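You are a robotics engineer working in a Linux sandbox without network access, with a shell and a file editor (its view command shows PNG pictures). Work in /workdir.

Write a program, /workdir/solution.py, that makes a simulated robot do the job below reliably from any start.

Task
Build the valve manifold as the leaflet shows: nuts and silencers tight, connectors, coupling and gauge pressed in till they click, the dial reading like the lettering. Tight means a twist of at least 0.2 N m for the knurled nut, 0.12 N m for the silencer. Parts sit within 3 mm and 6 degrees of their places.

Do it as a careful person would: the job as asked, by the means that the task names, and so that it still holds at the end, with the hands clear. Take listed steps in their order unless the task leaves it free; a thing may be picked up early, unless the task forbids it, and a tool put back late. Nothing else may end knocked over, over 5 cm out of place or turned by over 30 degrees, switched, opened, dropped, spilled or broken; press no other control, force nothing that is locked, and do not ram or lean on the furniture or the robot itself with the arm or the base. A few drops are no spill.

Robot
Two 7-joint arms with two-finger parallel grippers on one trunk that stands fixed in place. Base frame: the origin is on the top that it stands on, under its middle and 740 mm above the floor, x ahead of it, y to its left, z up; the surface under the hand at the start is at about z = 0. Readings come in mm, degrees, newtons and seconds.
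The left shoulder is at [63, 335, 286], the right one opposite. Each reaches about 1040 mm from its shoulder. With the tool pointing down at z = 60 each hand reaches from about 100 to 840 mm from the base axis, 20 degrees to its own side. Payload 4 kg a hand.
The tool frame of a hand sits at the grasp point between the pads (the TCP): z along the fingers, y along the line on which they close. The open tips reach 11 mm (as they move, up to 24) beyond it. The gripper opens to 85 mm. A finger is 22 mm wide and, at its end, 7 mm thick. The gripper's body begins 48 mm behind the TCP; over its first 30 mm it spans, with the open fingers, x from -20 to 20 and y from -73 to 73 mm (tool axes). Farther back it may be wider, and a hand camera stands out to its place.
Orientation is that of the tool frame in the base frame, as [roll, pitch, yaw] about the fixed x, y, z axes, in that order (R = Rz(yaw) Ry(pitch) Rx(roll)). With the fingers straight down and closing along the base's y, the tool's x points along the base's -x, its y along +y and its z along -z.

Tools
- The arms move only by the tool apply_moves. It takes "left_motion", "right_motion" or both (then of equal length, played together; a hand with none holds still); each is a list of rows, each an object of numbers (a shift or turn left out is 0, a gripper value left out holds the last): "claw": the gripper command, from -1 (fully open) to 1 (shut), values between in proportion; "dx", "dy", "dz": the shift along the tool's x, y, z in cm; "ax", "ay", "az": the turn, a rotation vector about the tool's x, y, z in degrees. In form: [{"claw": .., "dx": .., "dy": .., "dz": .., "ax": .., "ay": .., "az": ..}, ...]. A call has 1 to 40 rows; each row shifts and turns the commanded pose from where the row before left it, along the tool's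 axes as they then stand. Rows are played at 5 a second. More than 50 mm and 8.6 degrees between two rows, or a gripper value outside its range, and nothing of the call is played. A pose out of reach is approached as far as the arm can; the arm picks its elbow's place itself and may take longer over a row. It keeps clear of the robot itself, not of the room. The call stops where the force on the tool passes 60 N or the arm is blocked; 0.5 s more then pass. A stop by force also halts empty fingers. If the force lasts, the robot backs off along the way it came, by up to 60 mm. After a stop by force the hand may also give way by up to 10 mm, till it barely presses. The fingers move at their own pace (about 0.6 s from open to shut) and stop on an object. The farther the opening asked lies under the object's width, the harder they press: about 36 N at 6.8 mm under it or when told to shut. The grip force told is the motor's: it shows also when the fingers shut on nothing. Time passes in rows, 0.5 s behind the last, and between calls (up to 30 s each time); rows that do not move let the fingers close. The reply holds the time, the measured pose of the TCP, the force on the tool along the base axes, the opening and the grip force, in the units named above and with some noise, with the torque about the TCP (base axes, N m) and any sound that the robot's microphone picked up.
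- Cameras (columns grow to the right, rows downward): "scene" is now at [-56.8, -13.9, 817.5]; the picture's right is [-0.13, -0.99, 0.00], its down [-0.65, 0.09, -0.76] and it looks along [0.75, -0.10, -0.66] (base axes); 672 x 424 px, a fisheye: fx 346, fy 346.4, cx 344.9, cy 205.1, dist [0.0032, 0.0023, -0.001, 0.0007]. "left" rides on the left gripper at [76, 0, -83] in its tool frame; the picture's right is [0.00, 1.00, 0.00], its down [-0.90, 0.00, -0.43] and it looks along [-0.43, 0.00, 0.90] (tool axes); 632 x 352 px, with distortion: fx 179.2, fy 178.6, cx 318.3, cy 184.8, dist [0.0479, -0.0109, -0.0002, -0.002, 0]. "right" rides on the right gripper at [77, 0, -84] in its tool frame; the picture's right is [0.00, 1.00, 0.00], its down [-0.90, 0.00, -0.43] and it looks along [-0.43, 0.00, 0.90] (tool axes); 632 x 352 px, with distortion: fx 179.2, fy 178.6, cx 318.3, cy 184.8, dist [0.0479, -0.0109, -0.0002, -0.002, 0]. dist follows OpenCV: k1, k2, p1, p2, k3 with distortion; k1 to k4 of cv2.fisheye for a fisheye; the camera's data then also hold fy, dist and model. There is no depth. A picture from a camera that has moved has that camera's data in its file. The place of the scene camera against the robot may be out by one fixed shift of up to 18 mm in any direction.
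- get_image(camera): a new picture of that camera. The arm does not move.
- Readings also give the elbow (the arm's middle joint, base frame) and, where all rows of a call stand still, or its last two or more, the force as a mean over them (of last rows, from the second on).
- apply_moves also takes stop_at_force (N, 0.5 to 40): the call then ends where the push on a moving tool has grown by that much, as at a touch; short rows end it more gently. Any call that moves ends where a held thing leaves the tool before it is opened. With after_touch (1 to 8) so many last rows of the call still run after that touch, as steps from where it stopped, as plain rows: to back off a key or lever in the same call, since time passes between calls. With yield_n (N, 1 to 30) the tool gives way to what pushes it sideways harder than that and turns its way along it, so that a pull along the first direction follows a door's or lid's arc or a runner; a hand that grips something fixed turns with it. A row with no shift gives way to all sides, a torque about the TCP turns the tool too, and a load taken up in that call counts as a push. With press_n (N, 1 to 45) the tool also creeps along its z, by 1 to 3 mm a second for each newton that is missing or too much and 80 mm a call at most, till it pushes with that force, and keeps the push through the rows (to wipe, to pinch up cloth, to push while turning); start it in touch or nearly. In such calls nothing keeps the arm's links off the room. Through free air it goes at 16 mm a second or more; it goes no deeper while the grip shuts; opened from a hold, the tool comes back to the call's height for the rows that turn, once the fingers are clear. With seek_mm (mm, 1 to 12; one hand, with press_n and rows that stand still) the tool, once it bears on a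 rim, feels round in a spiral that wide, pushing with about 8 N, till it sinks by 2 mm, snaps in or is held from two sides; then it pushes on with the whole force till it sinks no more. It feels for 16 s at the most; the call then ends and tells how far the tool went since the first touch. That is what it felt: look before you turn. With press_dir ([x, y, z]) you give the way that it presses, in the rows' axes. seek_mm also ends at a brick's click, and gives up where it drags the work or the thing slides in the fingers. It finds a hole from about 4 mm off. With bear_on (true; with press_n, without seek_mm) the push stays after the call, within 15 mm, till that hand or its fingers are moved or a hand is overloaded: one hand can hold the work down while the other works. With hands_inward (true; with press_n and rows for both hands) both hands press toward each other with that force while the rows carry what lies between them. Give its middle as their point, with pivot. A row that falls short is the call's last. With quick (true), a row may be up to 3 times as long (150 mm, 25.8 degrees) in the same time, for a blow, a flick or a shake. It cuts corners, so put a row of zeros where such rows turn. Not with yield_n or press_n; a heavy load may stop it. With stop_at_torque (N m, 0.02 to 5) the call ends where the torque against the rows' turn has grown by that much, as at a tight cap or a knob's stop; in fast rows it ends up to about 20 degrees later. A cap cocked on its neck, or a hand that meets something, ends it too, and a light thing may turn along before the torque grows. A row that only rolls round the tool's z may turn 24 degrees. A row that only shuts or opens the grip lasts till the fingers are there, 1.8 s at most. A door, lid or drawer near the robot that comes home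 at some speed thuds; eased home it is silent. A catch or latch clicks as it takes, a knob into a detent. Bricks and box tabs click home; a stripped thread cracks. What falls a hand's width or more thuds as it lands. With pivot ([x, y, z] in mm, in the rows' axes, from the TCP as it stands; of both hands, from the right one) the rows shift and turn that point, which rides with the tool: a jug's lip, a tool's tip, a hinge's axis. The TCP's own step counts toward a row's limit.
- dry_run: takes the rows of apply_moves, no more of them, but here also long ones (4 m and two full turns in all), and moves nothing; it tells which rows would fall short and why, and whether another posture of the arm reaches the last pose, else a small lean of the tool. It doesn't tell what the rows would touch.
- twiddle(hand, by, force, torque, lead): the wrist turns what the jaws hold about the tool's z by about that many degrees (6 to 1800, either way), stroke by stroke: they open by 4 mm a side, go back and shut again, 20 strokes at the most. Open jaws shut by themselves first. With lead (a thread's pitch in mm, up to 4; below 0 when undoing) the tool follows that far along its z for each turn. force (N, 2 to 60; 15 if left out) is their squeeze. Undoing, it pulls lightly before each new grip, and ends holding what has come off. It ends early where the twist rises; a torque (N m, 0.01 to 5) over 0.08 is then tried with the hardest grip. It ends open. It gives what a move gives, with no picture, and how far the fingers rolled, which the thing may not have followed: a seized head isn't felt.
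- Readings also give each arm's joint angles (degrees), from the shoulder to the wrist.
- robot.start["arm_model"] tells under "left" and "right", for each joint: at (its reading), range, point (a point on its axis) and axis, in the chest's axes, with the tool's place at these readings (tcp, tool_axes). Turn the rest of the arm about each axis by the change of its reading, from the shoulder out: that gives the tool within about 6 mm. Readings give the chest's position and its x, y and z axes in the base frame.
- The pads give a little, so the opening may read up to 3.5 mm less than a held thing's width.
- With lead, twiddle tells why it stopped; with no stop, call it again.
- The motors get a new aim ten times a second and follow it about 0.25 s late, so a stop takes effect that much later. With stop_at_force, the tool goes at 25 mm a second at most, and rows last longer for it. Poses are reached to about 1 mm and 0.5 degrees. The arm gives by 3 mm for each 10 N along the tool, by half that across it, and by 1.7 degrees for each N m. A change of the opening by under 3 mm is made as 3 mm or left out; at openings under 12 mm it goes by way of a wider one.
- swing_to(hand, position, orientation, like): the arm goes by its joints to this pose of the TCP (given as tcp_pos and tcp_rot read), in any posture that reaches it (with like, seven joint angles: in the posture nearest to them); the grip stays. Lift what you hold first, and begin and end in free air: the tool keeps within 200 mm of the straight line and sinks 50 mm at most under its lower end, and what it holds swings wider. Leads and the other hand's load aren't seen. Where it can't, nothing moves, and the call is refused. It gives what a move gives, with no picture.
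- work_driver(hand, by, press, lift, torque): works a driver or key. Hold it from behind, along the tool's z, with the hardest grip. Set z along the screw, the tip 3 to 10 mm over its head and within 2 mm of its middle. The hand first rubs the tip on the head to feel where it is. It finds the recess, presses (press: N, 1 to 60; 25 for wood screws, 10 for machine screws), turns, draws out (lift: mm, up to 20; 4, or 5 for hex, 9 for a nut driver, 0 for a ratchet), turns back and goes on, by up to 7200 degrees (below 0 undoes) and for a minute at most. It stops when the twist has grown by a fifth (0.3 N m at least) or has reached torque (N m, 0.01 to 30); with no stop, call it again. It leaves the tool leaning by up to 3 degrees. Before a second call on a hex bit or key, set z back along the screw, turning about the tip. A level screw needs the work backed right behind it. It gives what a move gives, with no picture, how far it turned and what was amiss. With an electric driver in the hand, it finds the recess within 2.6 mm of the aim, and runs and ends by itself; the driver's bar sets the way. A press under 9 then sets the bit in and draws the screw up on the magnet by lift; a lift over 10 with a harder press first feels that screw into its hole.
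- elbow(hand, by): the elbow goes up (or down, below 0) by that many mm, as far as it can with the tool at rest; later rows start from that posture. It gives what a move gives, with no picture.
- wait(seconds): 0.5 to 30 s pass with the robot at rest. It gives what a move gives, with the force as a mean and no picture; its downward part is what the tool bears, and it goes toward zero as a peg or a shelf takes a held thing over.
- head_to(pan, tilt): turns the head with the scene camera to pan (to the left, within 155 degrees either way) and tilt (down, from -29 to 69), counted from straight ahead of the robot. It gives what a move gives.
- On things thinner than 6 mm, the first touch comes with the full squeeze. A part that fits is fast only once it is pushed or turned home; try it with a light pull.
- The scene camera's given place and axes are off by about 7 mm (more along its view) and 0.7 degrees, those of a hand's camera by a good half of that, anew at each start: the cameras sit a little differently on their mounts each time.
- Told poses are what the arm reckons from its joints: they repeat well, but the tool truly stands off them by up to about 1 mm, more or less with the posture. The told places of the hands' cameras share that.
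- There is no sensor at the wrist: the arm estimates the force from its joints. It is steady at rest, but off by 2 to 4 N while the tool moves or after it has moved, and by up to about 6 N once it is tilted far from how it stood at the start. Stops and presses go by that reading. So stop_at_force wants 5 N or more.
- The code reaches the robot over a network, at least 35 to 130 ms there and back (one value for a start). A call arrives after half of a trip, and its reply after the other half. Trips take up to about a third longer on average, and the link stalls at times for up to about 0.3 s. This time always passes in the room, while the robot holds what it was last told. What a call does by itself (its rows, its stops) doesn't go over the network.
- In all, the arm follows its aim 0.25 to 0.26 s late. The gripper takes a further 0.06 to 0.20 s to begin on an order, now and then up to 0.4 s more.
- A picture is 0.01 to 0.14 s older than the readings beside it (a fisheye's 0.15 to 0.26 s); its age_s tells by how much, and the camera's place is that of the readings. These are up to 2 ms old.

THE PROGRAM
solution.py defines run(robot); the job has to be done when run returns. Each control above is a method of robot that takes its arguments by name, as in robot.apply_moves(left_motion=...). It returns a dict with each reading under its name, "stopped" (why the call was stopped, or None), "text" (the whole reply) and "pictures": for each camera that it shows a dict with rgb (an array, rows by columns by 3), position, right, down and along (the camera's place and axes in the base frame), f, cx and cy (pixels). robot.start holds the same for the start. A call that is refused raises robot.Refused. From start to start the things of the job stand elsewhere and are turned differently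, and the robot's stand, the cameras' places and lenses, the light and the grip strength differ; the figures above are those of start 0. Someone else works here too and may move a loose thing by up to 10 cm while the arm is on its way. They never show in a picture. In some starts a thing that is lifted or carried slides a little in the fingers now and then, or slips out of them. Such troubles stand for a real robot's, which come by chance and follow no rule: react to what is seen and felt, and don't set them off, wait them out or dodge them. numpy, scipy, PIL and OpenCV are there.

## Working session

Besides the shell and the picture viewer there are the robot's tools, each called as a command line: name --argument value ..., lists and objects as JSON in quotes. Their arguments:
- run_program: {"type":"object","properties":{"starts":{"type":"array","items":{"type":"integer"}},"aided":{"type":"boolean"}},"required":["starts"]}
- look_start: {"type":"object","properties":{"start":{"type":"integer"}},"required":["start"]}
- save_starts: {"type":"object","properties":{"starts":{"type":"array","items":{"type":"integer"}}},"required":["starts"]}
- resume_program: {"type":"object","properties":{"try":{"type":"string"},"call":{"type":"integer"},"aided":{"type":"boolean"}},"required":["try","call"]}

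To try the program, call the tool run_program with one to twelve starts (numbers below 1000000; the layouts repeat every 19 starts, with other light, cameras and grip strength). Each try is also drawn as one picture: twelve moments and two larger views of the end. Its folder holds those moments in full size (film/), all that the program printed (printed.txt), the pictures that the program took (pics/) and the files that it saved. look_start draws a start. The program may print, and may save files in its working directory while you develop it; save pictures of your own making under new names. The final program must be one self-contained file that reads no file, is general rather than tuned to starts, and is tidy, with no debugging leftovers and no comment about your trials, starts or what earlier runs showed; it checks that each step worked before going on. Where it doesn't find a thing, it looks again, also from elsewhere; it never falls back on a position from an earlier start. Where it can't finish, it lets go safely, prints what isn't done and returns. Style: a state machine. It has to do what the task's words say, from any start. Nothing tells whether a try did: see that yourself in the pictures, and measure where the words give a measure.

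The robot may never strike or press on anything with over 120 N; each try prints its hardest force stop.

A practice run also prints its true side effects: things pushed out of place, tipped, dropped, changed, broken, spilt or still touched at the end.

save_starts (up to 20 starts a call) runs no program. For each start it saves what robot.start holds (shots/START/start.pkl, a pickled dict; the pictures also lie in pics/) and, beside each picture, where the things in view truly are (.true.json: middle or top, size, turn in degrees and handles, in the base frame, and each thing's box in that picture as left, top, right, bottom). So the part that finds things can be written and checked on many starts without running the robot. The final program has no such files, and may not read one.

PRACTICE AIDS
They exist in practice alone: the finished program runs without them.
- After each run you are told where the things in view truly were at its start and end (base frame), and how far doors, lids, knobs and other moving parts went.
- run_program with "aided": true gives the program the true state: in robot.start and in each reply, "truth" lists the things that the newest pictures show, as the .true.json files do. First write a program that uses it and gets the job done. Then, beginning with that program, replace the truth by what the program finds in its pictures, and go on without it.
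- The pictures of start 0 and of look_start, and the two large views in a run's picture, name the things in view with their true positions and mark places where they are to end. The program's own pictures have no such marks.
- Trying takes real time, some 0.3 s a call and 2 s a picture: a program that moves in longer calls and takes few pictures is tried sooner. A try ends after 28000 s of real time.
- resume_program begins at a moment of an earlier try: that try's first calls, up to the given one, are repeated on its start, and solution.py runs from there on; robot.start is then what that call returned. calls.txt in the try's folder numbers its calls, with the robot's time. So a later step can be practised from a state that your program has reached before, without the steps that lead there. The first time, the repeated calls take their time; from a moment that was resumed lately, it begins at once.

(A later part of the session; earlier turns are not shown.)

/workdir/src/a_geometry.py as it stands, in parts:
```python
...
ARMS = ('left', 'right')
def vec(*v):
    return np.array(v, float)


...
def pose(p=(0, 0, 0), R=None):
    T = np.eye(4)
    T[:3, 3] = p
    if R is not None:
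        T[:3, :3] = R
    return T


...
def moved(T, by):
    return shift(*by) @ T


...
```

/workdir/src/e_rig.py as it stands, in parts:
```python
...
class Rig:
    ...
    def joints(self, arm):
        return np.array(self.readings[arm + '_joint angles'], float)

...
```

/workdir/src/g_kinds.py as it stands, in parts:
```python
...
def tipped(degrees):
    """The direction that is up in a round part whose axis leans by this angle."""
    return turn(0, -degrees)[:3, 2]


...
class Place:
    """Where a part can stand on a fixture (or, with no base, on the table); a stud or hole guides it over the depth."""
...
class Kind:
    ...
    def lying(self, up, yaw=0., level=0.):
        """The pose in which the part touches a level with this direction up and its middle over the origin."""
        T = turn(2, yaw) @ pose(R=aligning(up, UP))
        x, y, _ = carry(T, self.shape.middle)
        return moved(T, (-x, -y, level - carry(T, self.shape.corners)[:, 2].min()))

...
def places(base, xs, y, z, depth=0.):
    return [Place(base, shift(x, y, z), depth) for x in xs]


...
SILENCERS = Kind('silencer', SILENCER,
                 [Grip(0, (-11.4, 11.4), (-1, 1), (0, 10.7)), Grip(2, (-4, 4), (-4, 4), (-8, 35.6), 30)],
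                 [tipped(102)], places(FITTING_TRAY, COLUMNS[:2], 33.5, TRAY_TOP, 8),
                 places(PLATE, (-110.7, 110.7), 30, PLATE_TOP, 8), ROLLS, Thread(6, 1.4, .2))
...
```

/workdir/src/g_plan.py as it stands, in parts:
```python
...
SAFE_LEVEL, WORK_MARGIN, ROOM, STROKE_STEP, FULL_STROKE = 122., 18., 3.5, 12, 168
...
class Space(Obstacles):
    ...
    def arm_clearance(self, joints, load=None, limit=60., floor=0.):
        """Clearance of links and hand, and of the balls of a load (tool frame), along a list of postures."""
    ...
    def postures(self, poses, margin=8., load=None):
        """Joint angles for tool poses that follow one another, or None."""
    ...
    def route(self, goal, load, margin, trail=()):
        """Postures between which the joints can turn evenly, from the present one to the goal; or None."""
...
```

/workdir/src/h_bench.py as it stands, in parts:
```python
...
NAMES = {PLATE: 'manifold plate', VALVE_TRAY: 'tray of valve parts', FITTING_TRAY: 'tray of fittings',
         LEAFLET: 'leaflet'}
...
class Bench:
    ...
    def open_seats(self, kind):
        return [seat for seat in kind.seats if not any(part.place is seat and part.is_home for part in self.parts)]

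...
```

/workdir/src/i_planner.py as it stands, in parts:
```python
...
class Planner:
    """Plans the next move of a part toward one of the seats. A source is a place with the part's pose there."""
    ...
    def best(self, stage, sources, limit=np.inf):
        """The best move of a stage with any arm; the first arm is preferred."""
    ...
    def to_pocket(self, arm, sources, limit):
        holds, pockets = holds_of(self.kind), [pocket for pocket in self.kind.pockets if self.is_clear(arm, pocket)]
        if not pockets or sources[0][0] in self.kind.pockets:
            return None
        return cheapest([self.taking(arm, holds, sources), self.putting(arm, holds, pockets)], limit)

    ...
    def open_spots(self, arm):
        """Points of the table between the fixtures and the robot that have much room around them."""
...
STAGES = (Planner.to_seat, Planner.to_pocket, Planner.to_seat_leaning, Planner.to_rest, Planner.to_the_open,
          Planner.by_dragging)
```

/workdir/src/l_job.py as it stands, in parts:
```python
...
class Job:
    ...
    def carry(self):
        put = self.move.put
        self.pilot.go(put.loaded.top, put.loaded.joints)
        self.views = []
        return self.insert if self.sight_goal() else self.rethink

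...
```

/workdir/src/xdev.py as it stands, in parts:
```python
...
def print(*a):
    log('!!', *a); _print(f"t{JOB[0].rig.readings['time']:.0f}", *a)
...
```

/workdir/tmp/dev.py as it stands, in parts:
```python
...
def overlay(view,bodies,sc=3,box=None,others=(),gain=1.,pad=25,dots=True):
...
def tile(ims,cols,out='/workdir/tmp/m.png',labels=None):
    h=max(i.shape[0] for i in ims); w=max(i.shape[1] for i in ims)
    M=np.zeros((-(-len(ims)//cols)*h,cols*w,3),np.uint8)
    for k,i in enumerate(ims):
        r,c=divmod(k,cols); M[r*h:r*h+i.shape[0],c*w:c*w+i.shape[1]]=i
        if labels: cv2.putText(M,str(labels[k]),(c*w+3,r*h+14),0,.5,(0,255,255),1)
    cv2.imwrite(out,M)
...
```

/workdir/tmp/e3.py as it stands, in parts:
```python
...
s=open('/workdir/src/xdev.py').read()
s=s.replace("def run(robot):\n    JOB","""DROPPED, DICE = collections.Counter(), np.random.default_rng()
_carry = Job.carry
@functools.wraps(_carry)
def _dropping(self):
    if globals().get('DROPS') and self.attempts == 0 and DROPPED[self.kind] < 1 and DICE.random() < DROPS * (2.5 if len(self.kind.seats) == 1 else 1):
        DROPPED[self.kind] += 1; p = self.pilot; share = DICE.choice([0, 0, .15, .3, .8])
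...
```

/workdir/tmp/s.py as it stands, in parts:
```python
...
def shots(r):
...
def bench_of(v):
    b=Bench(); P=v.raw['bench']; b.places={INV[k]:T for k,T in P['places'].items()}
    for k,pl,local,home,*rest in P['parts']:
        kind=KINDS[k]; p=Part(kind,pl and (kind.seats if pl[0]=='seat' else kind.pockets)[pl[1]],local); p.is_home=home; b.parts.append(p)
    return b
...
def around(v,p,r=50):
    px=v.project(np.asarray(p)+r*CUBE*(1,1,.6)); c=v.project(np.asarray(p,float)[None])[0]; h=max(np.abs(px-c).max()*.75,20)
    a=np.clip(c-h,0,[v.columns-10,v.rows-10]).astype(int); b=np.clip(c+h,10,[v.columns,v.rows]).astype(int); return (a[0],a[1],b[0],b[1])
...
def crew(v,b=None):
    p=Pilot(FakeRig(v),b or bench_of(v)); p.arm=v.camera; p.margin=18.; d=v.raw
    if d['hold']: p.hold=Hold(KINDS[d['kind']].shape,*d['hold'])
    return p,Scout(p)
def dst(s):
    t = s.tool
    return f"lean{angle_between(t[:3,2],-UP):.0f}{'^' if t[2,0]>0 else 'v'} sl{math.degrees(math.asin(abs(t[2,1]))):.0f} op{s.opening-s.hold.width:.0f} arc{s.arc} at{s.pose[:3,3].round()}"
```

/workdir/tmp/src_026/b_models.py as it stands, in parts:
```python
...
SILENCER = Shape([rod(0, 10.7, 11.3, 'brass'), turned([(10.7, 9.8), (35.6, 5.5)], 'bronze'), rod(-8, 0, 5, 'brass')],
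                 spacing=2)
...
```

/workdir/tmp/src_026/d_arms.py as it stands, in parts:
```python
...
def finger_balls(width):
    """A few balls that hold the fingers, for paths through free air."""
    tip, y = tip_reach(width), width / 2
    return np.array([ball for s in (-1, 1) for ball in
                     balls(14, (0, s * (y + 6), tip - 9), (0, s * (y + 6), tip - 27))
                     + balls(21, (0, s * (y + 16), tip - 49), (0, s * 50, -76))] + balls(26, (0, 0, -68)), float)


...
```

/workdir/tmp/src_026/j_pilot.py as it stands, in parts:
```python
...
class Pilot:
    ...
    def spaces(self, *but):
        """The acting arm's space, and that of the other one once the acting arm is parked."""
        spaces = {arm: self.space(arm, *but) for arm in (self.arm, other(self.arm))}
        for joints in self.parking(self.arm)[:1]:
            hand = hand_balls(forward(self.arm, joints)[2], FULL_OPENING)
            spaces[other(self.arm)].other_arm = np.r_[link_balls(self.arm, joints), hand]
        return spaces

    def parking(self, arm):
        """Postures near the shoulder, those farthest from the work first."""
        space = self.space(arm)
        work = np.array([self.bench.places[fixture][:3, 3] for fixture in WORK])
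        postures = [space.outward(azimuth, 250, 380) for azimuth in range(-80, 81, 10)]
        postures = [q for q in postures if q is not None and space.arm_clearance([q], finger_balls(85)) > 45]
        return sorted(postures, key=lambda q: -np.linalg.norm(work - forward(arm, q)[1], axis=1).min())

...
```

```bash
cd /workdir && cat src/j_pilot.py src/g_plan.py
```

```text
# ---------------------------------------------------------------------------
# Moving the acting arm
# ---------------------------------------------------------------------------

class Setback(Exception):
    """A step hasn't worked."""


def other(arm):
    return ARMS[1 - ARMS.index(arm)]


class Pilot:
    """Takes the acting arm about while the other one waits out of the way."""

    def __init__(self, rig, bench):
        self.rig, self.bench, self.arm = rig, bench, ARMS[0]
        self.margin, self.refused, self.way_out, self.hold = 50., [], [], None
        self.trails = {arm: collections.deque(maxlen=8) for arm in ARMS}

    @property
    def tool(self):
        return self.rig.tool(self.arm)

    def load(self, arm):
        return self.hold.load() if self.hold and arm == self.arm else finger_balls(round(self.rig.width(arm)))

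    def space(self, arm, *but):
        """The space of an arm as things stand."""
        return Space(arm, self.bench.bodies(*but), self.rig.limbs(other(arm)), self.rig.joints(arm), self.refused)

    def spaces(self, *but):
        """The acting arm's space, and that of the other one once the acting arm is parked."""
        spaces = {arm: self.space(arm, *but) for arm in (self.arm, other(self.arm))}
        for joints in self.parking(self.arm)[:1]:
            hand = hand_balls(forward(self.arm, joints)[2], FULL_OPENING)
            spaces[other(self.arm)].other_arm = np.r_[link_balls(self.arm, joints), hand]
        return spaces

    def parking(self, arm):
        """Postures near the shoulder, those farthest from the work first."""
        space = self.space(arm)
        work = np.array([self.bench.places[fixture][:3, 3] for fixture in WORK])
        postures = [space.outward(azimuth, 250, 380) for azimuth in range(-80, 81, 10)]
        postures = [q for q in postures if q is not None and space.arm_clearance([q], finger_balls(85)) > 45]
        return sorted(postures, key=lambda q: -np.linalg.norm(work - forward(arm, q)[1], axis=1).min())

    def park(self, arm):
        for joints in self.parking(arm):
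            if travel(joints, self.rig.joints(arm)) < 12:
                return
            if self.route(arm, joints):
                return self.go(forward(arm, joints)[2], joints, arm)

    def route(self, arm, joints):
        return self.space(arm).route(joints, self.load(arm), self.margin, self.trails[arm])

    def go(self, T, joints, arm=None):
        """Through free air to a tool pose in a given posture."""
        arm = arm or self.arm
        stations = self.route(arm, joints)
        try:
            if stations is None:
                raise Setback('there is no free way')
            for q in stations:
                self.trails[arm].append(self.rig.joints(arm))
                self.swing(arm, T if q is stations[-1] else forward(arm, q)[2], q)
        except self.rig.robot.Refused as refusal:
            stations = None
            raise Setback(str(refusal)) from refusal
        finally:
            self.refused += [(arm, T)] * (stations is None)

    def swing(self, arm, T, joints):
        """A swing that is refused is tried in halves."""
        start = self.rig.joints(arm)
        try:
            if not self.rig.swing(arm, T, joints):
                raise Setback(self.rig.readings['stopped'])
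        except self.rig.robot.Refused:
            if travel(start, joints) < 30:
                raise
            self.swing(arm, forward(arm, (start + joints) / 2)[2], (start + joints) / 2)
            self.swing(arm, T, joints)

    def straight(self, T, step=25., **guards):
        if not self.rig.move(self.arm, T, step, **guards):
            raise Setback(self.rig.readings['stopped'])

    def feel(self, T, force=7.):
        """Straight toward a pose until the hand touches something; tells how far short it has stopped."""
        direction = unit((T - self.rig.aims[self.arm])[:3, 3])
        self.rig.move(self.arm, T, 4., stop_at_force=force)
        return (T - self.tool)[:3, 3] @ direction

    def true_to(self, T):
        """The aim that brings the tool to this pose, given by how much it misses its present aim."""
        return moved(T, np.clip((self.rig.aims[self.arm] - self.tool)[:3, 3], -1.5, 1.5))

    def press(self, rows, force, **options):
        """Plays rows while the tool pushes straight down."""
        reply = self.rig.play(self.arm, rows, press_n=force, press_dir=(-self.tool[2, :3]).tolist(), **options)
        self.rig.aims[self.arm] = self.tool
        return reply

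    def withdraw(self):
        while self.way_out:
            self.straight(self.way_out.pop(0))

    def look(self):
        self.rig.play(self.arm, [STILL])
        return self.rig.look(self.arm)

    def look_at(self, target, distance, unlike=(), obliquity=10.):
        """A view of the target from a place unlike those of some other views; None if there is no such place."""
        for _ in range(3):
            point = self.space(self.arm).viewpoint(target, distance, self.load(self.arm), self.margin,
                                                   [view.tools[view.camera] for view in unlike], obliquity)
            if point is None:
                break
            known = len(self.refused)
            try:
                self.go(*point)
                return self.look()
            except Setback:
                if len(self.refused) == known:
                    raise
        return None

    def look_round(self, targets, distance, obliquity=25.):
        """Views of the targets, each from another side."""
        views = []
        for target in targets:
            views += filter(None, [self.look_at(target, distance, views[-3:], obliquity)])
        return views


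# ---------------------------------------------------------------------------
# Free space: postures, views and ways through the air
# ---------------------------------------------------------------------------

SAFE_LEVEL, WORK_MARGIN, ROOM, STROKE_STEP, FULL_STROKE = 122., 18., 3.5, 12, 168
VIEW_LEANS = ((0, 10), (0, 25), (15, 20), (30, 15), (-20, 10), (-35, 5), (-30, 20))


def down(yaw=0., pitch=0.):
    """The fingers pointing down, leaning toward the yaw by the pitch; the camera is on the other side."""
    return turn(2, yaw) @ turn(1, 180 - pitch)


def as_balls(points, radius=0.):
    return np.c_[points, np.full(len(points), radius)]


def travel(a, b):
    return float(np.abs(a - b).max())


def along_pads(tool):
    """Directions in which a hand can leave what lies between its pads, the steepest first."""
    steepest = unit(UP - tool[2, 1] * tool[:3, 1])
    return [steepest, unit(steepest - tool[:3, 2]), -tool[:3, 2]]


class Way:
    """From a tool pose along a direction to a bend, and on to a top where the hand is over everything."""

    def __init__(self, direction, bend, top, joints):
        self.direction, self.bend, self.top, self.joints = direction, bend, top, joints


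class Obstacles:
    """The table with the robot's trunk and some bodies on it."""

    def __init__(self, bodies):
        self.bodies = list(bodies) + [(TRUNK, HERE)]
        self.frames = [inverse(T) for _, T in self.bodies]
        self.middles = np.array([carry(T, shape.middle) for shape, T in self.bodies])
        self.radii = np.array([shape.radius for shape, _ in self.bodies])

    def clearance(self, balls, limit, floor=0.):
        """Least distance from the balls to the bodies and to a level, up to the limit."""
        centres, radii = balls[:, :3], balls[:, 3]
        least = min(limit, (centres[:, 2] - radii).min() - floor)
        boxed = np.clip(self.middles, centres.min(0), centres.max(0))
        for i in np.flatnonzero(np.linalg.norm(boxed - self.middles, axis=1) < self.radii + radii.max() + limit):
            shape, local = self.bodies[i][0], carry(self.frames[i], centres)
            near = np.maximum(shape.low - local, local - shape.high).max(1) - radii < least
            if near.any():
                least = min(least, (shape.distance(local[near]) - radii[near]).min())
        return least

    def level(self, point):
        """Height of the plate or tray under a point, else that of the table."""
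        above = vec(point[0], point[1], 500)
        drops = [shape.solids[0].entry(carry(T, above), -UP[None])[0]
                 for (shape, _), T in zip(self.bodies, self.frames) if shape in WORK]
        return 500 - min(drops + [500.])


class Space(Obstacles):
    """What one arm has to keep clear of."""

    def __init__(self, arm, bodies, other_arm, joints, refused=()):
        super().__init__(bodies)
        self.arm, self.other_arm, self.joints, self.tried = arm, other_arm, joints, []
        self.refused = [T for name, T in refused if name == arm]

    def arm_clearance(self, joints, load=None, limit=60., floor=0.):
        """Clearance of links and hand, and of the balls of a load (tool frame), along a list of postures."""
        balls = []
        for q in joints:
            T = forward(self.arm, q)[2]
            balls += [link_balls(self.arm, q)[2:], hand_balls(T)]
            if load is not None:
                balls.append(np.c_[carry(T, load[:, :3]), load[:, 3]])
        balls = np.concatenate(balls)
        apart = np.linalg.norm(balls[:, None, :3] - self.other_arm[:, :3], axis=2) - balls[:, 3:] - self.other_arm[:, 3]
        return min(self.clearance(balls, limit, floor), apart.min() - 15)

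    def is_refused(self, T):
        """Whether the arm has failed to get to this pose, or twice to poses with the wrist at this place."""
        near = [P for P in self.refused if np.linalg.norm((T - P)[:3] @ (0, 0, -WRIST, 1)) < 60]
        return len(near) > 1 or any((np.array(gap(T, P)) < (12, 8)).all() for P in near)

    def reaches(self, joints):
        """Whether there is a way to a posture; it is worked out once for each place of the wrist."""
        wrist = forward(self.arm, joints)[1]
        distance, answer = min(((np.linalg.norm(wrist - point), answer) for point, answer in self.tried),
                               default=(np.inf, None))
        if distance > (60 if answer else 30):
            answer = self.route(joints, finger_balls(45), WORK_MARGIN) is not None
            self.tried.append((wrist, answer))
        return answer

    def postures(self, poses, margin=8., load=None):
        """Joint angles for tool poses that follow one another, or None."""
        if any(self.is_refused(T) for T in poses):
            return None
        for swivel in (0, 25, -25, 50, -50):
            joints = [joints_for(self.arm, T, swivel) for T in poses]
            if any(q is None for q in joints) or max(travel(q, joints[0]) for q in joints) > 100:
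                continue
            if self.arm_clearance(joints, load, margin) >= margin:
                return joints
        return None

    def room(self, tool, width, lift=ROOM):
        """The room about the fingers; when lifted, that at their sides."""
        return self.clearance(as_balls(carry(tool, finger_points(round(width))) + lift * UP), ROOM)

    def way(self, tool, points, directions, depth, lowest=np.inf):
        """The way along the first of the directions in which the points come free."""
        balls = hand_balls(tool)
        least = self.clearance(as_balls(points), 1.) - .7
        lowest = min(lowest, points[:, 2].min(), (balls[:, 2] - balls[:, 3]).min())
        inward = unit((SHOULDERS[self.arm] - tool[:3, 3]) * (1, 1, 0))
        for direction, pull in itertools.product(directions, (0, 45)):
            bend = max(45., depth + 12) * direction
            top = bend + max(SAFE_LEVEL - lowest - bend[2], 0.) * UP + pull * inward
            shifts = [k * direction for k in (4, 10, 18, 30, 45)] + [(2 * bend + top) / 3, (bend + 2 * top) / 3]
            if all(self.clearance(as_balls(points + by), least) >= least for by in shifts):
                joints = self.postures([tool, moved(tool, bend), moved(tool, top)])
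                if joints:
                    return Way(direction, moved(tool, bend), moved(tool, top), joints[-1])
        return None

    def free_arc(self, tool, width):
        """How far the tool can roll back and on."""
        arc = [0, 0]
        for end, step in ((1, STROKE_STEP), (0, -STROKE_STEP)):
            while arc[1] - arc[0] < FULL_STROKE and (end or arc[1] >= 48):
                rolls = [tool @ turn(2, arc[end] + k * step) for k in (0, 1)]
                if self.room(rolls[1], width) < ROOM or not self.postures(rolls):
                    break
                arc[end] += step
        return arc

    def viewpoint(self, target, distance, load, margin, unlike=(), obliquity=10.):
        """A tool pose, with its joints, whose camera sees the target: near the present one, unlike some others."""
        options = []
        for yaw, (pitch, slant) in itertools.product(range(0, 360, 30), VIEW_LEANS):
            T = down(yaw, pitch)
            eye = target - distance * (T @ turn(1, -slant))[:3, 2]
            T = moved(T, eye - T[:3, :3] @ CAMERA)
            joints = joints_for(self.arm, T)
            if joints is not None:
                cost = travel(joints, self.joints) + 2 * abs(pitch) + 4 * abs(abs(pitch + slant) - obliquity)
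                cost += sum(max(0., 130 - gap(T, P)[1]) ** 2 / 25 for P in unlike)
                options.append((cost, len(options), T, eye))
        for _, _, T, eye in sorted(options):
            joints = self.postures([T], margin, load)
            if joints and not hidden(eye, target[None], self.bodies, 110.)[0]:
                return T, joints[0]
        return None

    def route(self, goal, load, margin, trail=()):
        """Postures between which the joints can turn evenly, from the present one to the goal; or None."""
        floor = SAFE_LEVEL - 20 - margin
        margin = self.arm_clearance([self.joints, goal], load, margin, floor) - 3

        def is_free(a, b):
            steps = np.linspace(a, b, 2 + int(travel(a, b) / 2.5))
            thirds = [steps[k::3] for k in (1, 0, 2) if k < len(steps)]
            return all(self.arm_clearance(third, load, margin, floor) >= margin for third in thirds)

        if is_free(self.joints, goal):
            return [goal]
        nodes = [q for q in (*trail, *self.detours(goal)) if q is not None and is_free(q, q)]
        nodes = np.array([self.joints, goal] + nodes)
        costs, free = np.abs(nodes[:, None] - nodes).max(2) + 30, set()
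        for _ in range(600):
            lengths, before = dijkstra(costs, indices=0, return_predecessors=True)
            if np.isinf(lengths[1]):
                break
            path = [1]
            while path[0]:
                path.insert(0, before[path[0]])
            for a, b in zip(path, path[1:]):
                if (a, b) not in free and not is_free(nodes[a], nodes[b]):
                    costs[a, b] = costs[b, a] = np.inf
                    break
                free.add((a, b))
            else:
                return list(nodes[path[1:]])
        return None

    def detours(self, goal):
        """Postures beside the direct way: raised, with the fingers down, or drawn in toward the shoulder."""
        for joints in np.linspace(self.joints, goal, 3):
            _, wrist, T = forward(self.arm, joints)
            upright = pose(wrist - WRIST * UP, aligning(T[:3, 2], -UP) @ T[:3, :3])
            for by, tool, swivel in itertools.product((50, 110, 190), (T, upright), (0, 30, -30)):
                yield joints_for(self.arm, moved(tool, by * UP), swivel)
            for reach, height in itertools.product((400, 300), (250, 330, 420)):
                yield self.drawn_in(joints, reach, height)

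    def drawn_in(self, joints, reach, height):
        """The hand pointing down near its shoulder, in the direction in which the wrist lies at these joints."""
        x, y, _ = forward(self.arm, joints)[1] - SHOULDERS[self.arm]
        near = self.outward(math.degrees(math.atan2(y, x)), reach, height)
        return None if near is None else np.r_[near[:6], joints[6]]

    def outward(self, azimuth, reach, height):
        place = SHOULDERS[self.arm] * (1, 1, 0) + carry(turn(2, azimuth), (reach, 0, height))
        return joints_for(self.arm, moved(down(azimuth + 180), place))
```

```bash
cd /workdir && cat src/h_bench.py src/g_kinds.py
```

```text
# ---------------------------------------------------------------------------
# What is known of the bench
# ---------------------------------------------------------------------------

GOOD_MATCH, FAIR_MATCH = .72, .45
NAMES = {PLATE: 'manifold plate', VALVE_TRAY: 'tray of valve parts', FITTING_TRAY: 'tray of fittings',
         LEAFLET: 'leaflet'}
APRONS = {fixture: Shape([block(x, y, (-1, 0), 'wood')], spacing=50) for fixture, x, y in (
    (PLATE, (-155, 155), (-80, 80)), (LEAFLET, (-250, 250), (-40, 0)),
    (VALVE_TRAY, (-102, 102), (-142, 142)), (FITTING_TRAY, (-102, 102), (-142, 142)))}


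class Part:
    """A part in a pocket or on a seat, with its pose on that fixture; or a loose one, with its pose in the room."""

    def __init__(self, kind, place=None, local=None):
        self.kind, self.place, self.local = kind, place, local
        self.is_examined, self.is_fast, self.is_home = place is not None, False, False
        self.turned, self.seatings, self.faith = 0., 0, 300. if place else 15.

    @property
    def base(self):
        return self.place and self.place.base


class Bench:
    def __init__(self):
        self.places, self.parts, self.last_seen = {}, [], None

    def pose(self, thing):
        """The pose of a part or a place in the room."""
        return thing.local if thing.base is None else self.places[thing.base] @ thing.local

    def bodies(self, *but):
        """Every known thing as (shape, pose), but for some parts, or some fixtures with what is on them."""
        parts = [p for p in self.parts if p not in but and p.base in (None, *self.places)
                 and (p.base is None or p.base not in but)]
        return ([(shape, T) for shape, T in self.places.items() if shape not in but]
                + [(part.kind.shape, self.pose(part)) for part in parts])

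    def add(self, part, T, place=None):
        part.place = place
        self.parts.append(part)
        self.correct(part, T)

    def correct(self, part, T):
        part.local = T if part.base is None else inverse(self.places[part.base]) @ T

    def lose(self, part):
        self.last_seen = carry(self.pose(part), part.kind.shape.middle)
        self.parts.remove(part)

    def missing(self):
        """A kind for each part whose place isn't known."""
        return [kind for kind in KINDS for _ in kind.seats[sum(part.kind is kind for part in self.parts):]]

    def open_seats(self, kind):
        return [seat for seat in kind.seats if not any(part.place is seat and part.is_home for part in self.parts)]

    def is_free(self, place):
        return all(part.place is not place for part in self.parts)

    def outfit(self, fixture):
        """A fixture and the parts on it, as bodies in its own frame."""
        return [(fixture, HERE)] + [(part.kind.shape, part.local) for part in self.parts if part.base is fixture]

    def refit(self, fixture, views):
        """Corrects a fixture's place by some millimetres; tells how well its edges match."""
        fit = Fit(joined(self.outfit(fixture), 3.5), self.places[fixture], on_level(3, 1.5))
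        self.places[fixture] = refine([fit], views, self.bodies(fixture), (5, 4, 3, 2, 1.5, 1.5))[0].pose
        return fit.match

    def seek_fixture(self, fixture, views, poses, half, step):
        """Finds a fixture within a half width of the poses; tells how well its edges match."""
        others, outfit = self.bodies(fixture), self.outfit(fixture)
        setting = joined(outfit + [(APRONS[fixture], HERE)], max(fixture.spacing, 7))
        backdrops = [Backdrop(view, others, table='any', telling=('red', 'blue')) for view in views]
        shape, fits = joined(outfit, max(fixture.spacing / 2, 3.5)), []
        for T in best_poses(backdrops, setting, poses, half, step)[:2] + poses * (len(poses) == 1):
            fits += refine([Fit(shape, T, on_level(20, 6))], views, others, (10, 8, 6, 4, 3, 2, 2))
        fit = max(fits, key=lambda fit: fit.match)
        if fixture is not LEAFLET and any(gap(T, poses[0])[1] > 170 for T in poses):
            turned_round, = refine([Fit(shape, fit.pose @ turn(2, 180), on_level(5, 2))], views, others, (3, 2, 2))
            fit = max(fit, turned_round, key=lambda fit: fit.match)
        self.places[fixture] = fit.pose
        return fit.match

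    def calibrate(self, views):
        """Corrects a hand camera's mount and the plate's place from pictures of the plate; gives those that agree."""
        shape, others = joined(self.outfit(PLATE), 3.5), self.bodies(PLATE)
        for half, depths in ((44, (0, -16, 16)), (8, [0])):
            start, sightings = self.places[PLATE], {}
            for view in views:
                self.seek_fixture(PLATE, [view], [start], half, 4)
                T, self.places[PLATE] = self.places[PLATE], start
                fits = [Fit(shape, moved(T, depth * unit(T[:3, 3] - view.eye)), anyhow(12, 1.5)) for depth in depths]
                fit = max((refine([fit], [view], others, (9, 7, 5, 4, 3, 2, 2, 1.5))[0] for fit in fits),
                          key=lambda fit: fit.match)
                if fit.match > GOOD_MATCH:
                    sightings[view] = fit.pose
            if len(sightings) < 2:
                return []
            fit = Fit(shape, start, on_level(10, 3))
            fit_mount(list(sightings), fit, list(sightings.values()), others)
            self.places[PLATE] = fit.pose
        return [view for view in sightings
                if refine([Fit(shape, fit.pose, on_level(.1, .1))], [view], others, [1.5])[0].match > GOOD_MATCH]

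    def adjust(self, views):
        """Corrects a hand camera's mount along with the places of all the fixtures that the pictures show well."""
        fits = {f: Fit(joined(self.outfit(f), 3.5), self.places[f], on_level(3, 1)) for f in WORK}
        fits = {f: fit for f, fit in fits.items() if refine([fit], views, self.bodies(f))[0].match > .6}
        refine(list(fits.values()), views, self.bodies(*fits), (3, 3, 2, 2, 1.5, 1.5), [views[0].camera])
        self.places.update({f: fit.pose for f, fit in fits.items()})

    def seek_wall(self, views):
        """Finds the wall where the table ends behind the leaflet."""
        backdrops = [Backdrop(view, self.bodies(WALL), table='any') for view in views]
        x, y = np.meshgrid(np.arange(-500, 1100, 10.), np.arange(150, 450, 4.))
        lines = []
        for angle in range(-12, 13):
            T = self.places[LEAFLET] @ turn(2, angle)
            points, steps = carry(T, np.stack([x, y, 0 * x], -1)), 0
            for backdrop in backdrops:
                seen = backdrop.evidence('wood', points) != 0
                wood = sample(shades(backdrop.view), backdrop.view.project(points)) @ vec(1, 0, .25)
                steps += np.where(seen[:-4] & seen[4:], np.clip(wood[:-4] - wood[4:], -.3, .3), 0).sum(1)
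            lines.append((steps.max(), angle, T @ shift(y=y[steps.argmax() + 2, 0])))
        self.places[WALL] = max(lines)[2]


# ---------------------------------------------------------------------------
# The kinds of parts: how they lie, how they are held, where they belong
# ---------------------------------------------------------------------------

SIDES = [sign * axis for axis in np.eye(3) for sign in (1, -1)]
RIGHT, LEFT, BACK, FRONT, TOP, BOTTOM = SIDES
ROLLS = [turn(2, a) for a in range(0, 360, 15)]


def tipped(degrees):
    """The direction that is up in a round part whose axis leans by this angle."""
    return turn(0, -degrees)[:3, 2]


class Grip:
    """The pads close along an axis of the part, on faces that overlap within a box."""

    def __init__(self, axis, x, y, z, cost=0.):
        self.axis, self.cost = axis, cost
        self.low, self.high = vec(x, y, z).T
        self.width = (self.high - self.low)[axis]


class Place:
    """Where a part can stand on a fixture (or, with no base, on the table); a stud or hole guides it over the depth."""

    def __init__(self, base, local, depth=0.):
        self.base, self.local, self.depth = base, local, depth


class Thread:
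    """A part touches its thread at a height over its seat; it is tightened with the torque."""

    def __init__(self, height, lead, torque):
        self.height, self.lead, self.torque = height, lead, torque


class Kind:
    """rests are the directions that are up when the part lies still.

    twins are turns that leave it the same; decoy is one that leaves it the same but for its pins.
    """

    def __init__(self, name, shape, grips, rests, pockets, seats, twins=(HERE,), thread=None, clicks=False, decoy=None):
        self.name, self.shape, self.grips, self.rests, self.decoy = name, shape, grips, rests, decoy
        self.pockets, self.seats, self.twins, self.thread, self.clicks = pockets, seats, twins, thread, clicks
        self.is_round = len(twins) >= len(ROLLS)

    def telling(self):
        """The colours of the small features, which tell one way of lying from another."""
        _, _, areas, colours = self.shape.skin
        return [c for c in ('brass', 'blue') if 0 < areas[colours == c].sum() < .15 * areas.sum()]

    def lying(self, up, yaw=0., level=0.):
        """The pose in which the part touches a level with this direction up and its middle over the origin."""
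        T = turn(2, yaw) @ pose(R=aligning(up, UP))
        x, y, _ = carry(T, self.shape.middle)
        return moved(T, (-x, -y, level - carry(T, self.shape.corners)[:, 2].min()))

    def rests_at(self, T):
        if self.is_round:
            return any(abs(tilt(T) - angle_between(up, UP)) < 1 for up in self.rests)
        return any(angle_between(T[2, :3], up) < 1 for up in self.rests)

    def ways_to_lie(self, step, level=0.):
        """Poses for every rest, and for ways to lean, at yaws this step apart."""
        others = [tipped(a) for a in (0, 25, 50, 130, 155, 180)] if self.is_round else SIDES
        ups = self.rests + [up for up in others if all(angle_between(up, rest) > 5 for rest in self.rests)]
        steps = [360 if self.is_round and abs(up[2]) > .99 else step for up in ups]
        return [[self.lying(up, yaw, level) for yaw in range(0, 360, step)] for up, step in zip(ups, steps)]


def places(base, xs, y, z, depth=0.):
    return [Place(base, shift(x, y, z), depth) for x in xs]


def on_studs(z):
    return places(PLATE, STUDS, 22, z, STUD_TOP - z)


def either_way_up(twins, height):
    return twins + [shift(z=height) @ FLIPPED @ twin for twin in twins]


SILENCERS = Kind('silencer', SILENCER,
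                 [Grip(0, (-11.4, 11.4), (-1, 1), (0, 10.7)), Grip(2, (-4, 4), (-4, 4), (-8, 35.6), 30)],
                 [tipped(102)], places(FITTING_TRAY, COLUMNS[:2], 33.5, TRAY_TOP, 8),
                 places(PLATE, (-110.7, 110.7), 30, PLATE_TOP, 8), ROLLS, Thread(6, 1.4, .2))
SEALS = Kind('seal plate', SEAL,
             [Grip(0, (-16, 16), (-18, 18), (0, 4)), Grip(1, (-13, 13), (-21, 21), (0, 4))],
             [TOP, BOTTOM], places(VALVE_TRAY, COLUMNS, -98.7, 29), on_studs(PLATE_TOP), either_way_up([HERE], 4))
BODIES = Kind('valve body', BODY,
              [Grip(0, (-16, 16), (-21, 21), (0, 22)), Grip(1, (-4, 4), (-31, 21), (7, 15), 20),
               Grip(2, (-16, 16), (-21, 9), (0, 22))],
              [TOP, RIGHT, LEFT, FRONT, tipped(169)], places(VALVE_TRAY, COLUMNS, -18.5, TRAY_TOP), on_studs(32),
              decoy=shift(z=22) @ turn(1, 180))
COILS = Kind('coil', COIL,
             [Grip(0, (-15, 15), (-16, 18), (0, 31.6)), Grip(1, (-13, 13), (-50, 20), (0, 12), 20),
              Grip(2, (-15, 15), (-18, 20), (0, 31.6))],
             [TOP, RIGHT, LEFT, FRONT], places(VALVE_TRAY, COLUMNS, 89.4, TRAY_TOP), on_studs(54))
NUTS = Kind('knurled nut', NUT, [Grip(0, (-12.5, 12.5), (-1, 1), (0, 13)), Grip(2, (-9, 9), (-9, 9), (0, 13))],
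            [TOP, tipped(90)], places(FITTING_TRAY, COLUMNS, -103.3, TRAY_TOP), on_studs(85.6),
            either_way_up(ROLLS, 13), Thread(6.3, 1., .3))
CONNECTORS = Kind('connector', CONNECTOR,
                  [Grip(0, (-12, 12), (-11, 11), (1, 25)), Grip(1, (-5, 5), (-25.6, 12), (9, 19), 10),
                   Grip(2, (-7, 7), (-2, 2), (-9, 27), 40)],
                  [RIGHT, LEFT, FRONT], places(FITTING_TRAY, COLUMNS, -30.3, TRAY_TOP, 9),
                  places(PLATE, STUDS, -14, 66, 9), clicks=True, decoy=shift(z=26) @ turn(1, 180))
GAUGES = Kind('gauge', GAUGE, [Grip(0, (-20, 20), (-1, 1), (7, 24)), Grip(2, (-3, 3), (-3, 3), (-14, 25.5), 30)],
              [tipped(90), BOTTOM], places(FITTING_TRAY, [0], 97.5, TRAY_TOP, 14),
              places(PLATE, [-105], -30, PLATE_TOP, 14), ROLLS, clicks=True)
COUPLINGS = Kind('coupling', COUPLING,
                 [Grip(0, (-9.4, 9.4), (-1, 1), (0, 20)), Grip(2, (-4, 4), (-4, 4), (-13, 24), 30)],
                 [tipped(90), BOTTOM], places(FITTING_TRAY, COLUMNS[2:], 33.5, TRAY_TOP, 13),
                 places(PLATE, [105], -30, PLATE_TOP, 13), ROLLS, clicks=True)
KINDS = (SILENCERS, SEALS, BODIES, COILS, NUTS, CONNECTORS, GAUGES, COUPLINGS)
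```

```bash
cd /workdir && cat > tmp/n4.py <<'EOF'
exec(open('/workdir/tmp/s.py').read())
import time
S=shots('029_start203')
for iv,ib in ((97,98),(102,103),(108,109)):
    v=S[iv]; b=bench_of(S[ib]); p,sc=crew(v,b); p.hold=None
    part=[q for q in b.parts if q.kind is SILENCERS and not q.is_home][0]
    print('---',iv,v.camera,b.pose(part)[:3,3].round())
    seats=b.open_seats(SILENCERS)
    pl=Planner(b,p.spaces(part),SILENCERS,seats)
    src=[(Place(None,part.local),b.pose(part))]
    for st in STAGES[:4]:
        t=time.time(); m=pl.best(st,src)
        print(st.__name__, m and (m.arm,round(m.cost),dst(m.take),dst(m.put)), round(time.time()-t))
        if m and st is Planner.to_rest:
            on=[(m.put.place,m.put.place.local)]
            for s2 in (Planner.to_seat,Planner.to_pocket):
                m2=pl.best(s2,on); print('   onward',s2.__name__,m2 and (m2.arm,round(m2.cost),dst(m2.take),dst(m2.put)))
print({NAMES.get(f,'wall'):T[:3,3].round() for f,T in b.places.items()})
EOF
python tmp/n4.py
```

```text
--- 97 left [ 347. -160.   13.]
to_seat None 0
to_pocket None 0
to_seat_leaning None 0
to_rest ('right', 113, 'lean3^ sl0 op14 arc(0, 168) at[ 347. -160.   13.]', 'lean3^ sl0 op14 arc(0, 168) at[ 312. -247.   13.]') 9
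   onward to_seat None
   onward to_pocket ('left', 72, 'lean42v sl0 op14 arc(0, 168) at[ 312. -247.   13.]', 'lean60^ sl0 op14 arc(0, 168) at[253.  30.  26.]')
--- 102 right [ 392. -153.   13.]
to_seat None 0
to_pocket None 1
to_seat_leaning None 0
to_rest ('right', 86, 'lean12^ sl0 op14 arc(0, 168) at[ 392. -153.   13.]', 'lean12^ sl0 op14 arc(0, 168) at[ 293. -252.   13.]') 3
   onward to_seat None
   onward to_pocket ('right', 74, 'lean42v sl0 op14 arc(0, 168) at[ 293. -252.   13.]', 'lean60^ sl0 op14 arc(0, 168) at[253.  30.  26.]')
--- 108 right [ 408. -149.   13.]
to_seat None 0
to_pocket None 1
to_seat_leaning None 0
to_rest ('right', 85, 'lean12v sl0 op14 arc(0, 168) at[ 408. -149.   13.]', 'lean12v sl0 op14 arc(0, 168) at[ 293. -252.   13.]') 5
   onward to_seat None
   onward to_pocket ('right', 73, 'lean42v sl0 op14 arc(0, 168) at[ 293. -252.   13.]', 'lean60^ sl0 op14 arc(0, 168) at[253.  30.  26.]')
{'leaflet': array([560., 110.,   0.]), 'tray of valve parts': array([603., 430.,  -0.]), 'manifold plate': array([392., 248.,   0.]), 'tray of fittings': array([229.,  54.,   0.]), 'wall': array([712., -51.,   0.])}
```

```bash
cd /workdir && cat > tmp/n5.py <<'EOF'
exec(open('/workdir/tmp/s.py').read())
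import time
S=shots('029_start203')
b=bench_of(S[103]); part=[q for q in b.parts if q.kind is SILENCERS and not q.is_home][0]
seats=b.open_seats(SILENCERS)
for iv in (97,102):
    v=S[iv]; p,sc=crew(v,b); p.hold=None
    pl=Planner(b,p.spaces(part),SILENCERS,seats)
    print(iv,{a:[s.round() for s in pl.open_spots(a)] for a in ARMS})
    for name,T in (('as is',part.local),)+tuple((f'yaw{y}',moved(SILENCERS.lying(tipped(102),y),carry(part.local,SILENCER.middle)*(1,1,0))) for y in range(0,360,30)):
        out=[]
        for arm in ARMS:
            m=pl.to_pocket(arm,[(Place(None,T),T)],np.inf)
            out.append(m and (round(m[0]),dst(m[1])[:18],dst(m[2])[:18]))
        print(iv,name,T[:3,3].round(1),round(math.degrees(math.atan2(T[1,0],T[0,0]))),out)
EOF
python tmp/n5.py
```

```text
97 {'left': [array([ 360., -160.,    0.]), array([ 240., -240.,    0.])], 'right': [array([ 380., -160.,    0.]), array([ 300., -240.,    0.])]}
97 as is [ 391.7 -153.3   13.3] 120 [(72, 'lean42v sl0 op14 a', 'lean60^ sl0 op14 a'), None]
97 yaw0 [ 380.  -146.5   13.3] 0 [None, None]
97 yaw30 [ 373.3 -148.3   13.3] 30 [None, None]
97 yaw60 [ 368.3 -153.3   13.3] 60 [None, None]
97 yaw90 [ 366.5 -160.    13.3] 90 [None, None]
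97 yaw120 [ 368.3 -166.7   13.3] 120 [None, None]
97 yaw150 [ 373.3 -171.7   13.3] 150 [None, None]
97 yaw180 [ 380.  -173.5   13.3] 180 [(79, 'lean57^ sl0 op14 a', 'lean45v sl0 op14 a'), (82, 'lean57^ sl0 op14 a', 'lean45v sl0 op14 a')]
97 yaw210 [ 386.7 -171.7   13.3] -150 [None, None]
97 yaw240 [ 391.7 -166.7   13.3] -120 [None, None]
97 yaw270 [ 393.5 -160.    13.3] -90 [(79, 'lean42v sl0 op14 a', 'lean60^ sl0 op14 a'), None]
97 yaw300 [ 391.7 -153.3   13.3] -60 [(72, 'lean42v sl0 op14 a', 'lean60^ sl0 op14 a'), None]
97 yaw330 [ 386.7 -148.3   13.3] -30 [None, None]
102 {'left': [array([ 360., -160.,    0.]), array([ 240., -240.,    0.])], 'right': [array([ 380., -160.,    0.]), array([ 300., -240.,    0.])]}
102 as is [ 391.7 -153.3   13.3] 120 [None, None]
102 yaw0 [ 380.  -146.5   13.3] 0 [None, None]
102 yaw30 [ 373.3 -148.3   13.3] 30 [None, None]
102 yaw60 [ 368.3 -153.3   13.3] 60 [None, None]
102 yaw90 [ 366.5 -160.    13.3] 90 [None, None]
102 yaw120 [ 368.3 -166.7   13.3] 120 [None, None]
102 yaw150 [ 373.3 -171.7   13.3] 150 [None, None]
102 yaw180 [ 380.  -173.5   13.3] 180 [(84, 'lean42v sl0 op14 a', 'lean60^ sl0 op14 a'), (82, 'lean57^ sl0 op14 a', 'lean45v sl0 op14 a')]
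102 yaw210 [ 386.7 -171.7   13.3] -150 [None, None]
102 yaw240 [ 391.7 -166.7   13.3] -120 [None, None]
102 yaw270 [ 393.5 -160.    13.3] -90 [(79, 'lean57^ sl0 op14 a', 'lean45v sl0 op14 a'), None]
102 yaw300 [ 391.7 -153.3   13.3] -60 [None, None]
102 yaw330 [ 386.7 -148.3   13.3] -30 [None, None]
```

```bash
cd /workdir && cat > tmp/n6.py <<'EOF'
exec(open('/workdir/tmp/s.py').read())
S=shots('029_start203')
b=bench_of(S[103]); part=[q for q in b.parts if q.kind is SILENCERS and not q.is_home][0]
seats=b.open_seats(SILENCERS)
sp={}
for iv in (97,102):
    v=S[iv]; p,sc=crew(v,b); p.hold=None
    sp[iv]=p.spaces(part)
    print(iv,'joints',p.rig.joints('left'),p.rig.joints('right'),'park right',p.parking('right')[:2])
T=part.local
m=Planner(b,sp[97],SILENCERS,seats).to_pocket('left',[(Place(None,T),T)],np.inf)
q=m[1].empty.joints; print('goal',q)
for iv in (97,102):
    s=sp[iv]['left']; print(iv,'clear',s.arm_clearance([q]),s.postures([m[1].tool]), 'route',s.route(q,finger_balls(45),WORK_MARGIN), s.route(m[2].empty.joints,finger_balls(45),WORK_MARGIN))
EOF
python tmp/n6.py
```

```text
97 joints [78.7 46.5  2.8 94.6 50.2 42.2 64. ] [ 19.5  -8.6   0.  100.9  -0.1  87.9   0.3] park right []
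102 joints [-78.   -8.8   1.7 101.1   0.4  87.8  -0.2] [ 27.8  25.3   0.4 130.6  -1.9  13.4   4.1] park right [array([ 20.  ,  -8.77,   0.  , 101.03,   0.  ,  87.74,   0.  ]), array([ 30.  ,  -8.77,   0.  , 101.03,   0.  ,  87.74,   0.  ])]
goal [78.95 48.9  -0.   77.45 41.03 74.6  52.19]
97 clear 17.51764851346516 [array([77.43, 64.51,  0.  , 67.77, 43.  , 69.41, 48.95])] route [array([78.95, 48.9 , -0.  , 77.45, 41.03, 74.6 , 52.19])] [array([76.95, 36.14,  0.  , 89.82, 42.6 , 53.8 , 77.29]), array([ 25.92,  51.6 ,   0.  ,  91.04, -34.37,  90.1 , 156.68])]
102 clear 17.85995255140432 [array([77.43, 64.51,  0.  , 67.77, 43.  , 69.41, 48.95])] route None [array([ 25.92,  51.6 ,   0.  ,  91.04, -34.37,  90.1 , 156.68])]
```

```bash
cd /workdir && cat > tmp/n3.py <<'EOF'
exec(open('/workdir/tmp/s.py').read())
S=shots('029_start203'); ims=[];lab=[]
print(S[28].raw['truth'][:3])
for i in [26,28,29,30,31,32,33,34,35,36,37,38]:
    v=S[i]
    ts=[t for t in v.raw.get('truth') or [] if 'centre' in t]
    if ts:
        t=min(ts,key=lambda t:np.linalg.norm(np.array(t['centre'])-(252,29,40))); print(i,t)
    ims.append(overlay(v,[],250,around(v,vec(252,29,40),40),dots=False,gain=1.1)); lab.append(f'{i}')
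tile(ims,6,labels=lab)
EOF
python tmp/n3.py
```

```text
[{'name': 'valve manifold', 'centre': [392.0, 247.0, 49.0], 'size': [260.0, 110.0, 97.0], 'yaw': -54.0, 'tilt': 0, 'foot_top_z': [0.0, 97.0]}, {'name': 'seal plate', 'centre': [625.0, 544.0, 31.0], 'size': [32.0, 42.0, 4.0], 'yaw': -160.0, 'tilt': 0, 'foot_top_z': [29.0, 33.0]}, {'name': 'valve body', 'centre': [651.0, 474.0, 37.0], 'size': [32.0, 52.0, 29.0], 'yaw': -160.0, 'tilt': 0, 'foot_top_z': [22.0, 51.0]}]
26 {'name': 'coil connector', 'centre': [204.0, 79.0, 31.0], 'size': [24.0, 38.0, 36.0], 'yaw': -135.0, 'tilt': 0, 'foot_top_z': [13.0, 49.0]}
28 {'name': 'coil connector', 'centre': [204.0, 79.0, 31.0], 'size': [24.0, 38.0, 36.0], 'yaw': -135.0, 'tilt': 0, 'foot_top_z': [13.0, 49.0]}
29 {'name': 'coil connector', 'centre': [204.0, 79.0, 31.0], 'size': [24.0, 38.0, 36.0], 'yaw': -135.0, 'tilt': 0, 'foot_top_z': [13.0, 49.0]}
30 {'name': 'coil connector', 'centre': [204.0, 79.0, 31.0], 'size': [24.0, 38.0, 36.0], 'yaw': -135.0, 'tilt': 0, 'foot_top_z': [13.0, 49.0]}
31 {'name': 'coil connector', 'centre': [204.0, 79.0, 31.0], 'size': [24.0, 38.0, 36.0], 'yaw': -135.0, 'tilt': 0, 'foot_top_z': [13.0, 49.0]}
32 {'name': 'coil connector', 'centre': [204.0, 79.0, 31.0], 'size': [24.0, 38.0, 36.0], 'yaw': -135.0, 'tilt': 0, 'foot_top_z': [13.0, 49.0]}
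33 {'name': 'coil connector', 'centre': [204.0, 79.0, 31.0], 'size': [24.0, 38.0, 36.0], 'yaw': -135.0, 'tilt': 0, 'foot_top_z': [13.0, 49.0]}
34 {'name': 'coil connector', 'centre': [204.0, 79.0, 31.0], 'size': [24.0, 38.0, 36.0], 'yaw': -135.0, 'tilt': 0, 'foot_top_z': [13.0, 49.0]}
35 {'name': 'coil connector', 'centre': [204.0, 79.0, 31.0], 'size': [24.0, 38.0, 36.0], 'yaw': -135.0, 'tilt': 0, 'foot_top_z': [13.0, 49.0]}
36 {'name': 'coil connector', 'centre': [204.0, 79.0, 31.0], 'size': [24.0, 38.0, 36.0], 'yaw': -135.0, 'tilt': 0, 'foot_top_z': [13.0, 49.0]}
37 {'name': 'coil connector', 'centre': [204.0, 79.0, 31.0], 'size': [24.0, 38.0, 36.0], 'yaw': -135.0, 'tilt': 0, 'foot_top_z': [13.0, 49.0]}
38 {'name': 'coil connector', 'centre': [204.0, 79.0, 31.0], 'size': [24.0, 38.0, 36.0], 'yaw': -135.0, 'tilt': 0, 'foot_top_z': [13.0, 49.0]}
```

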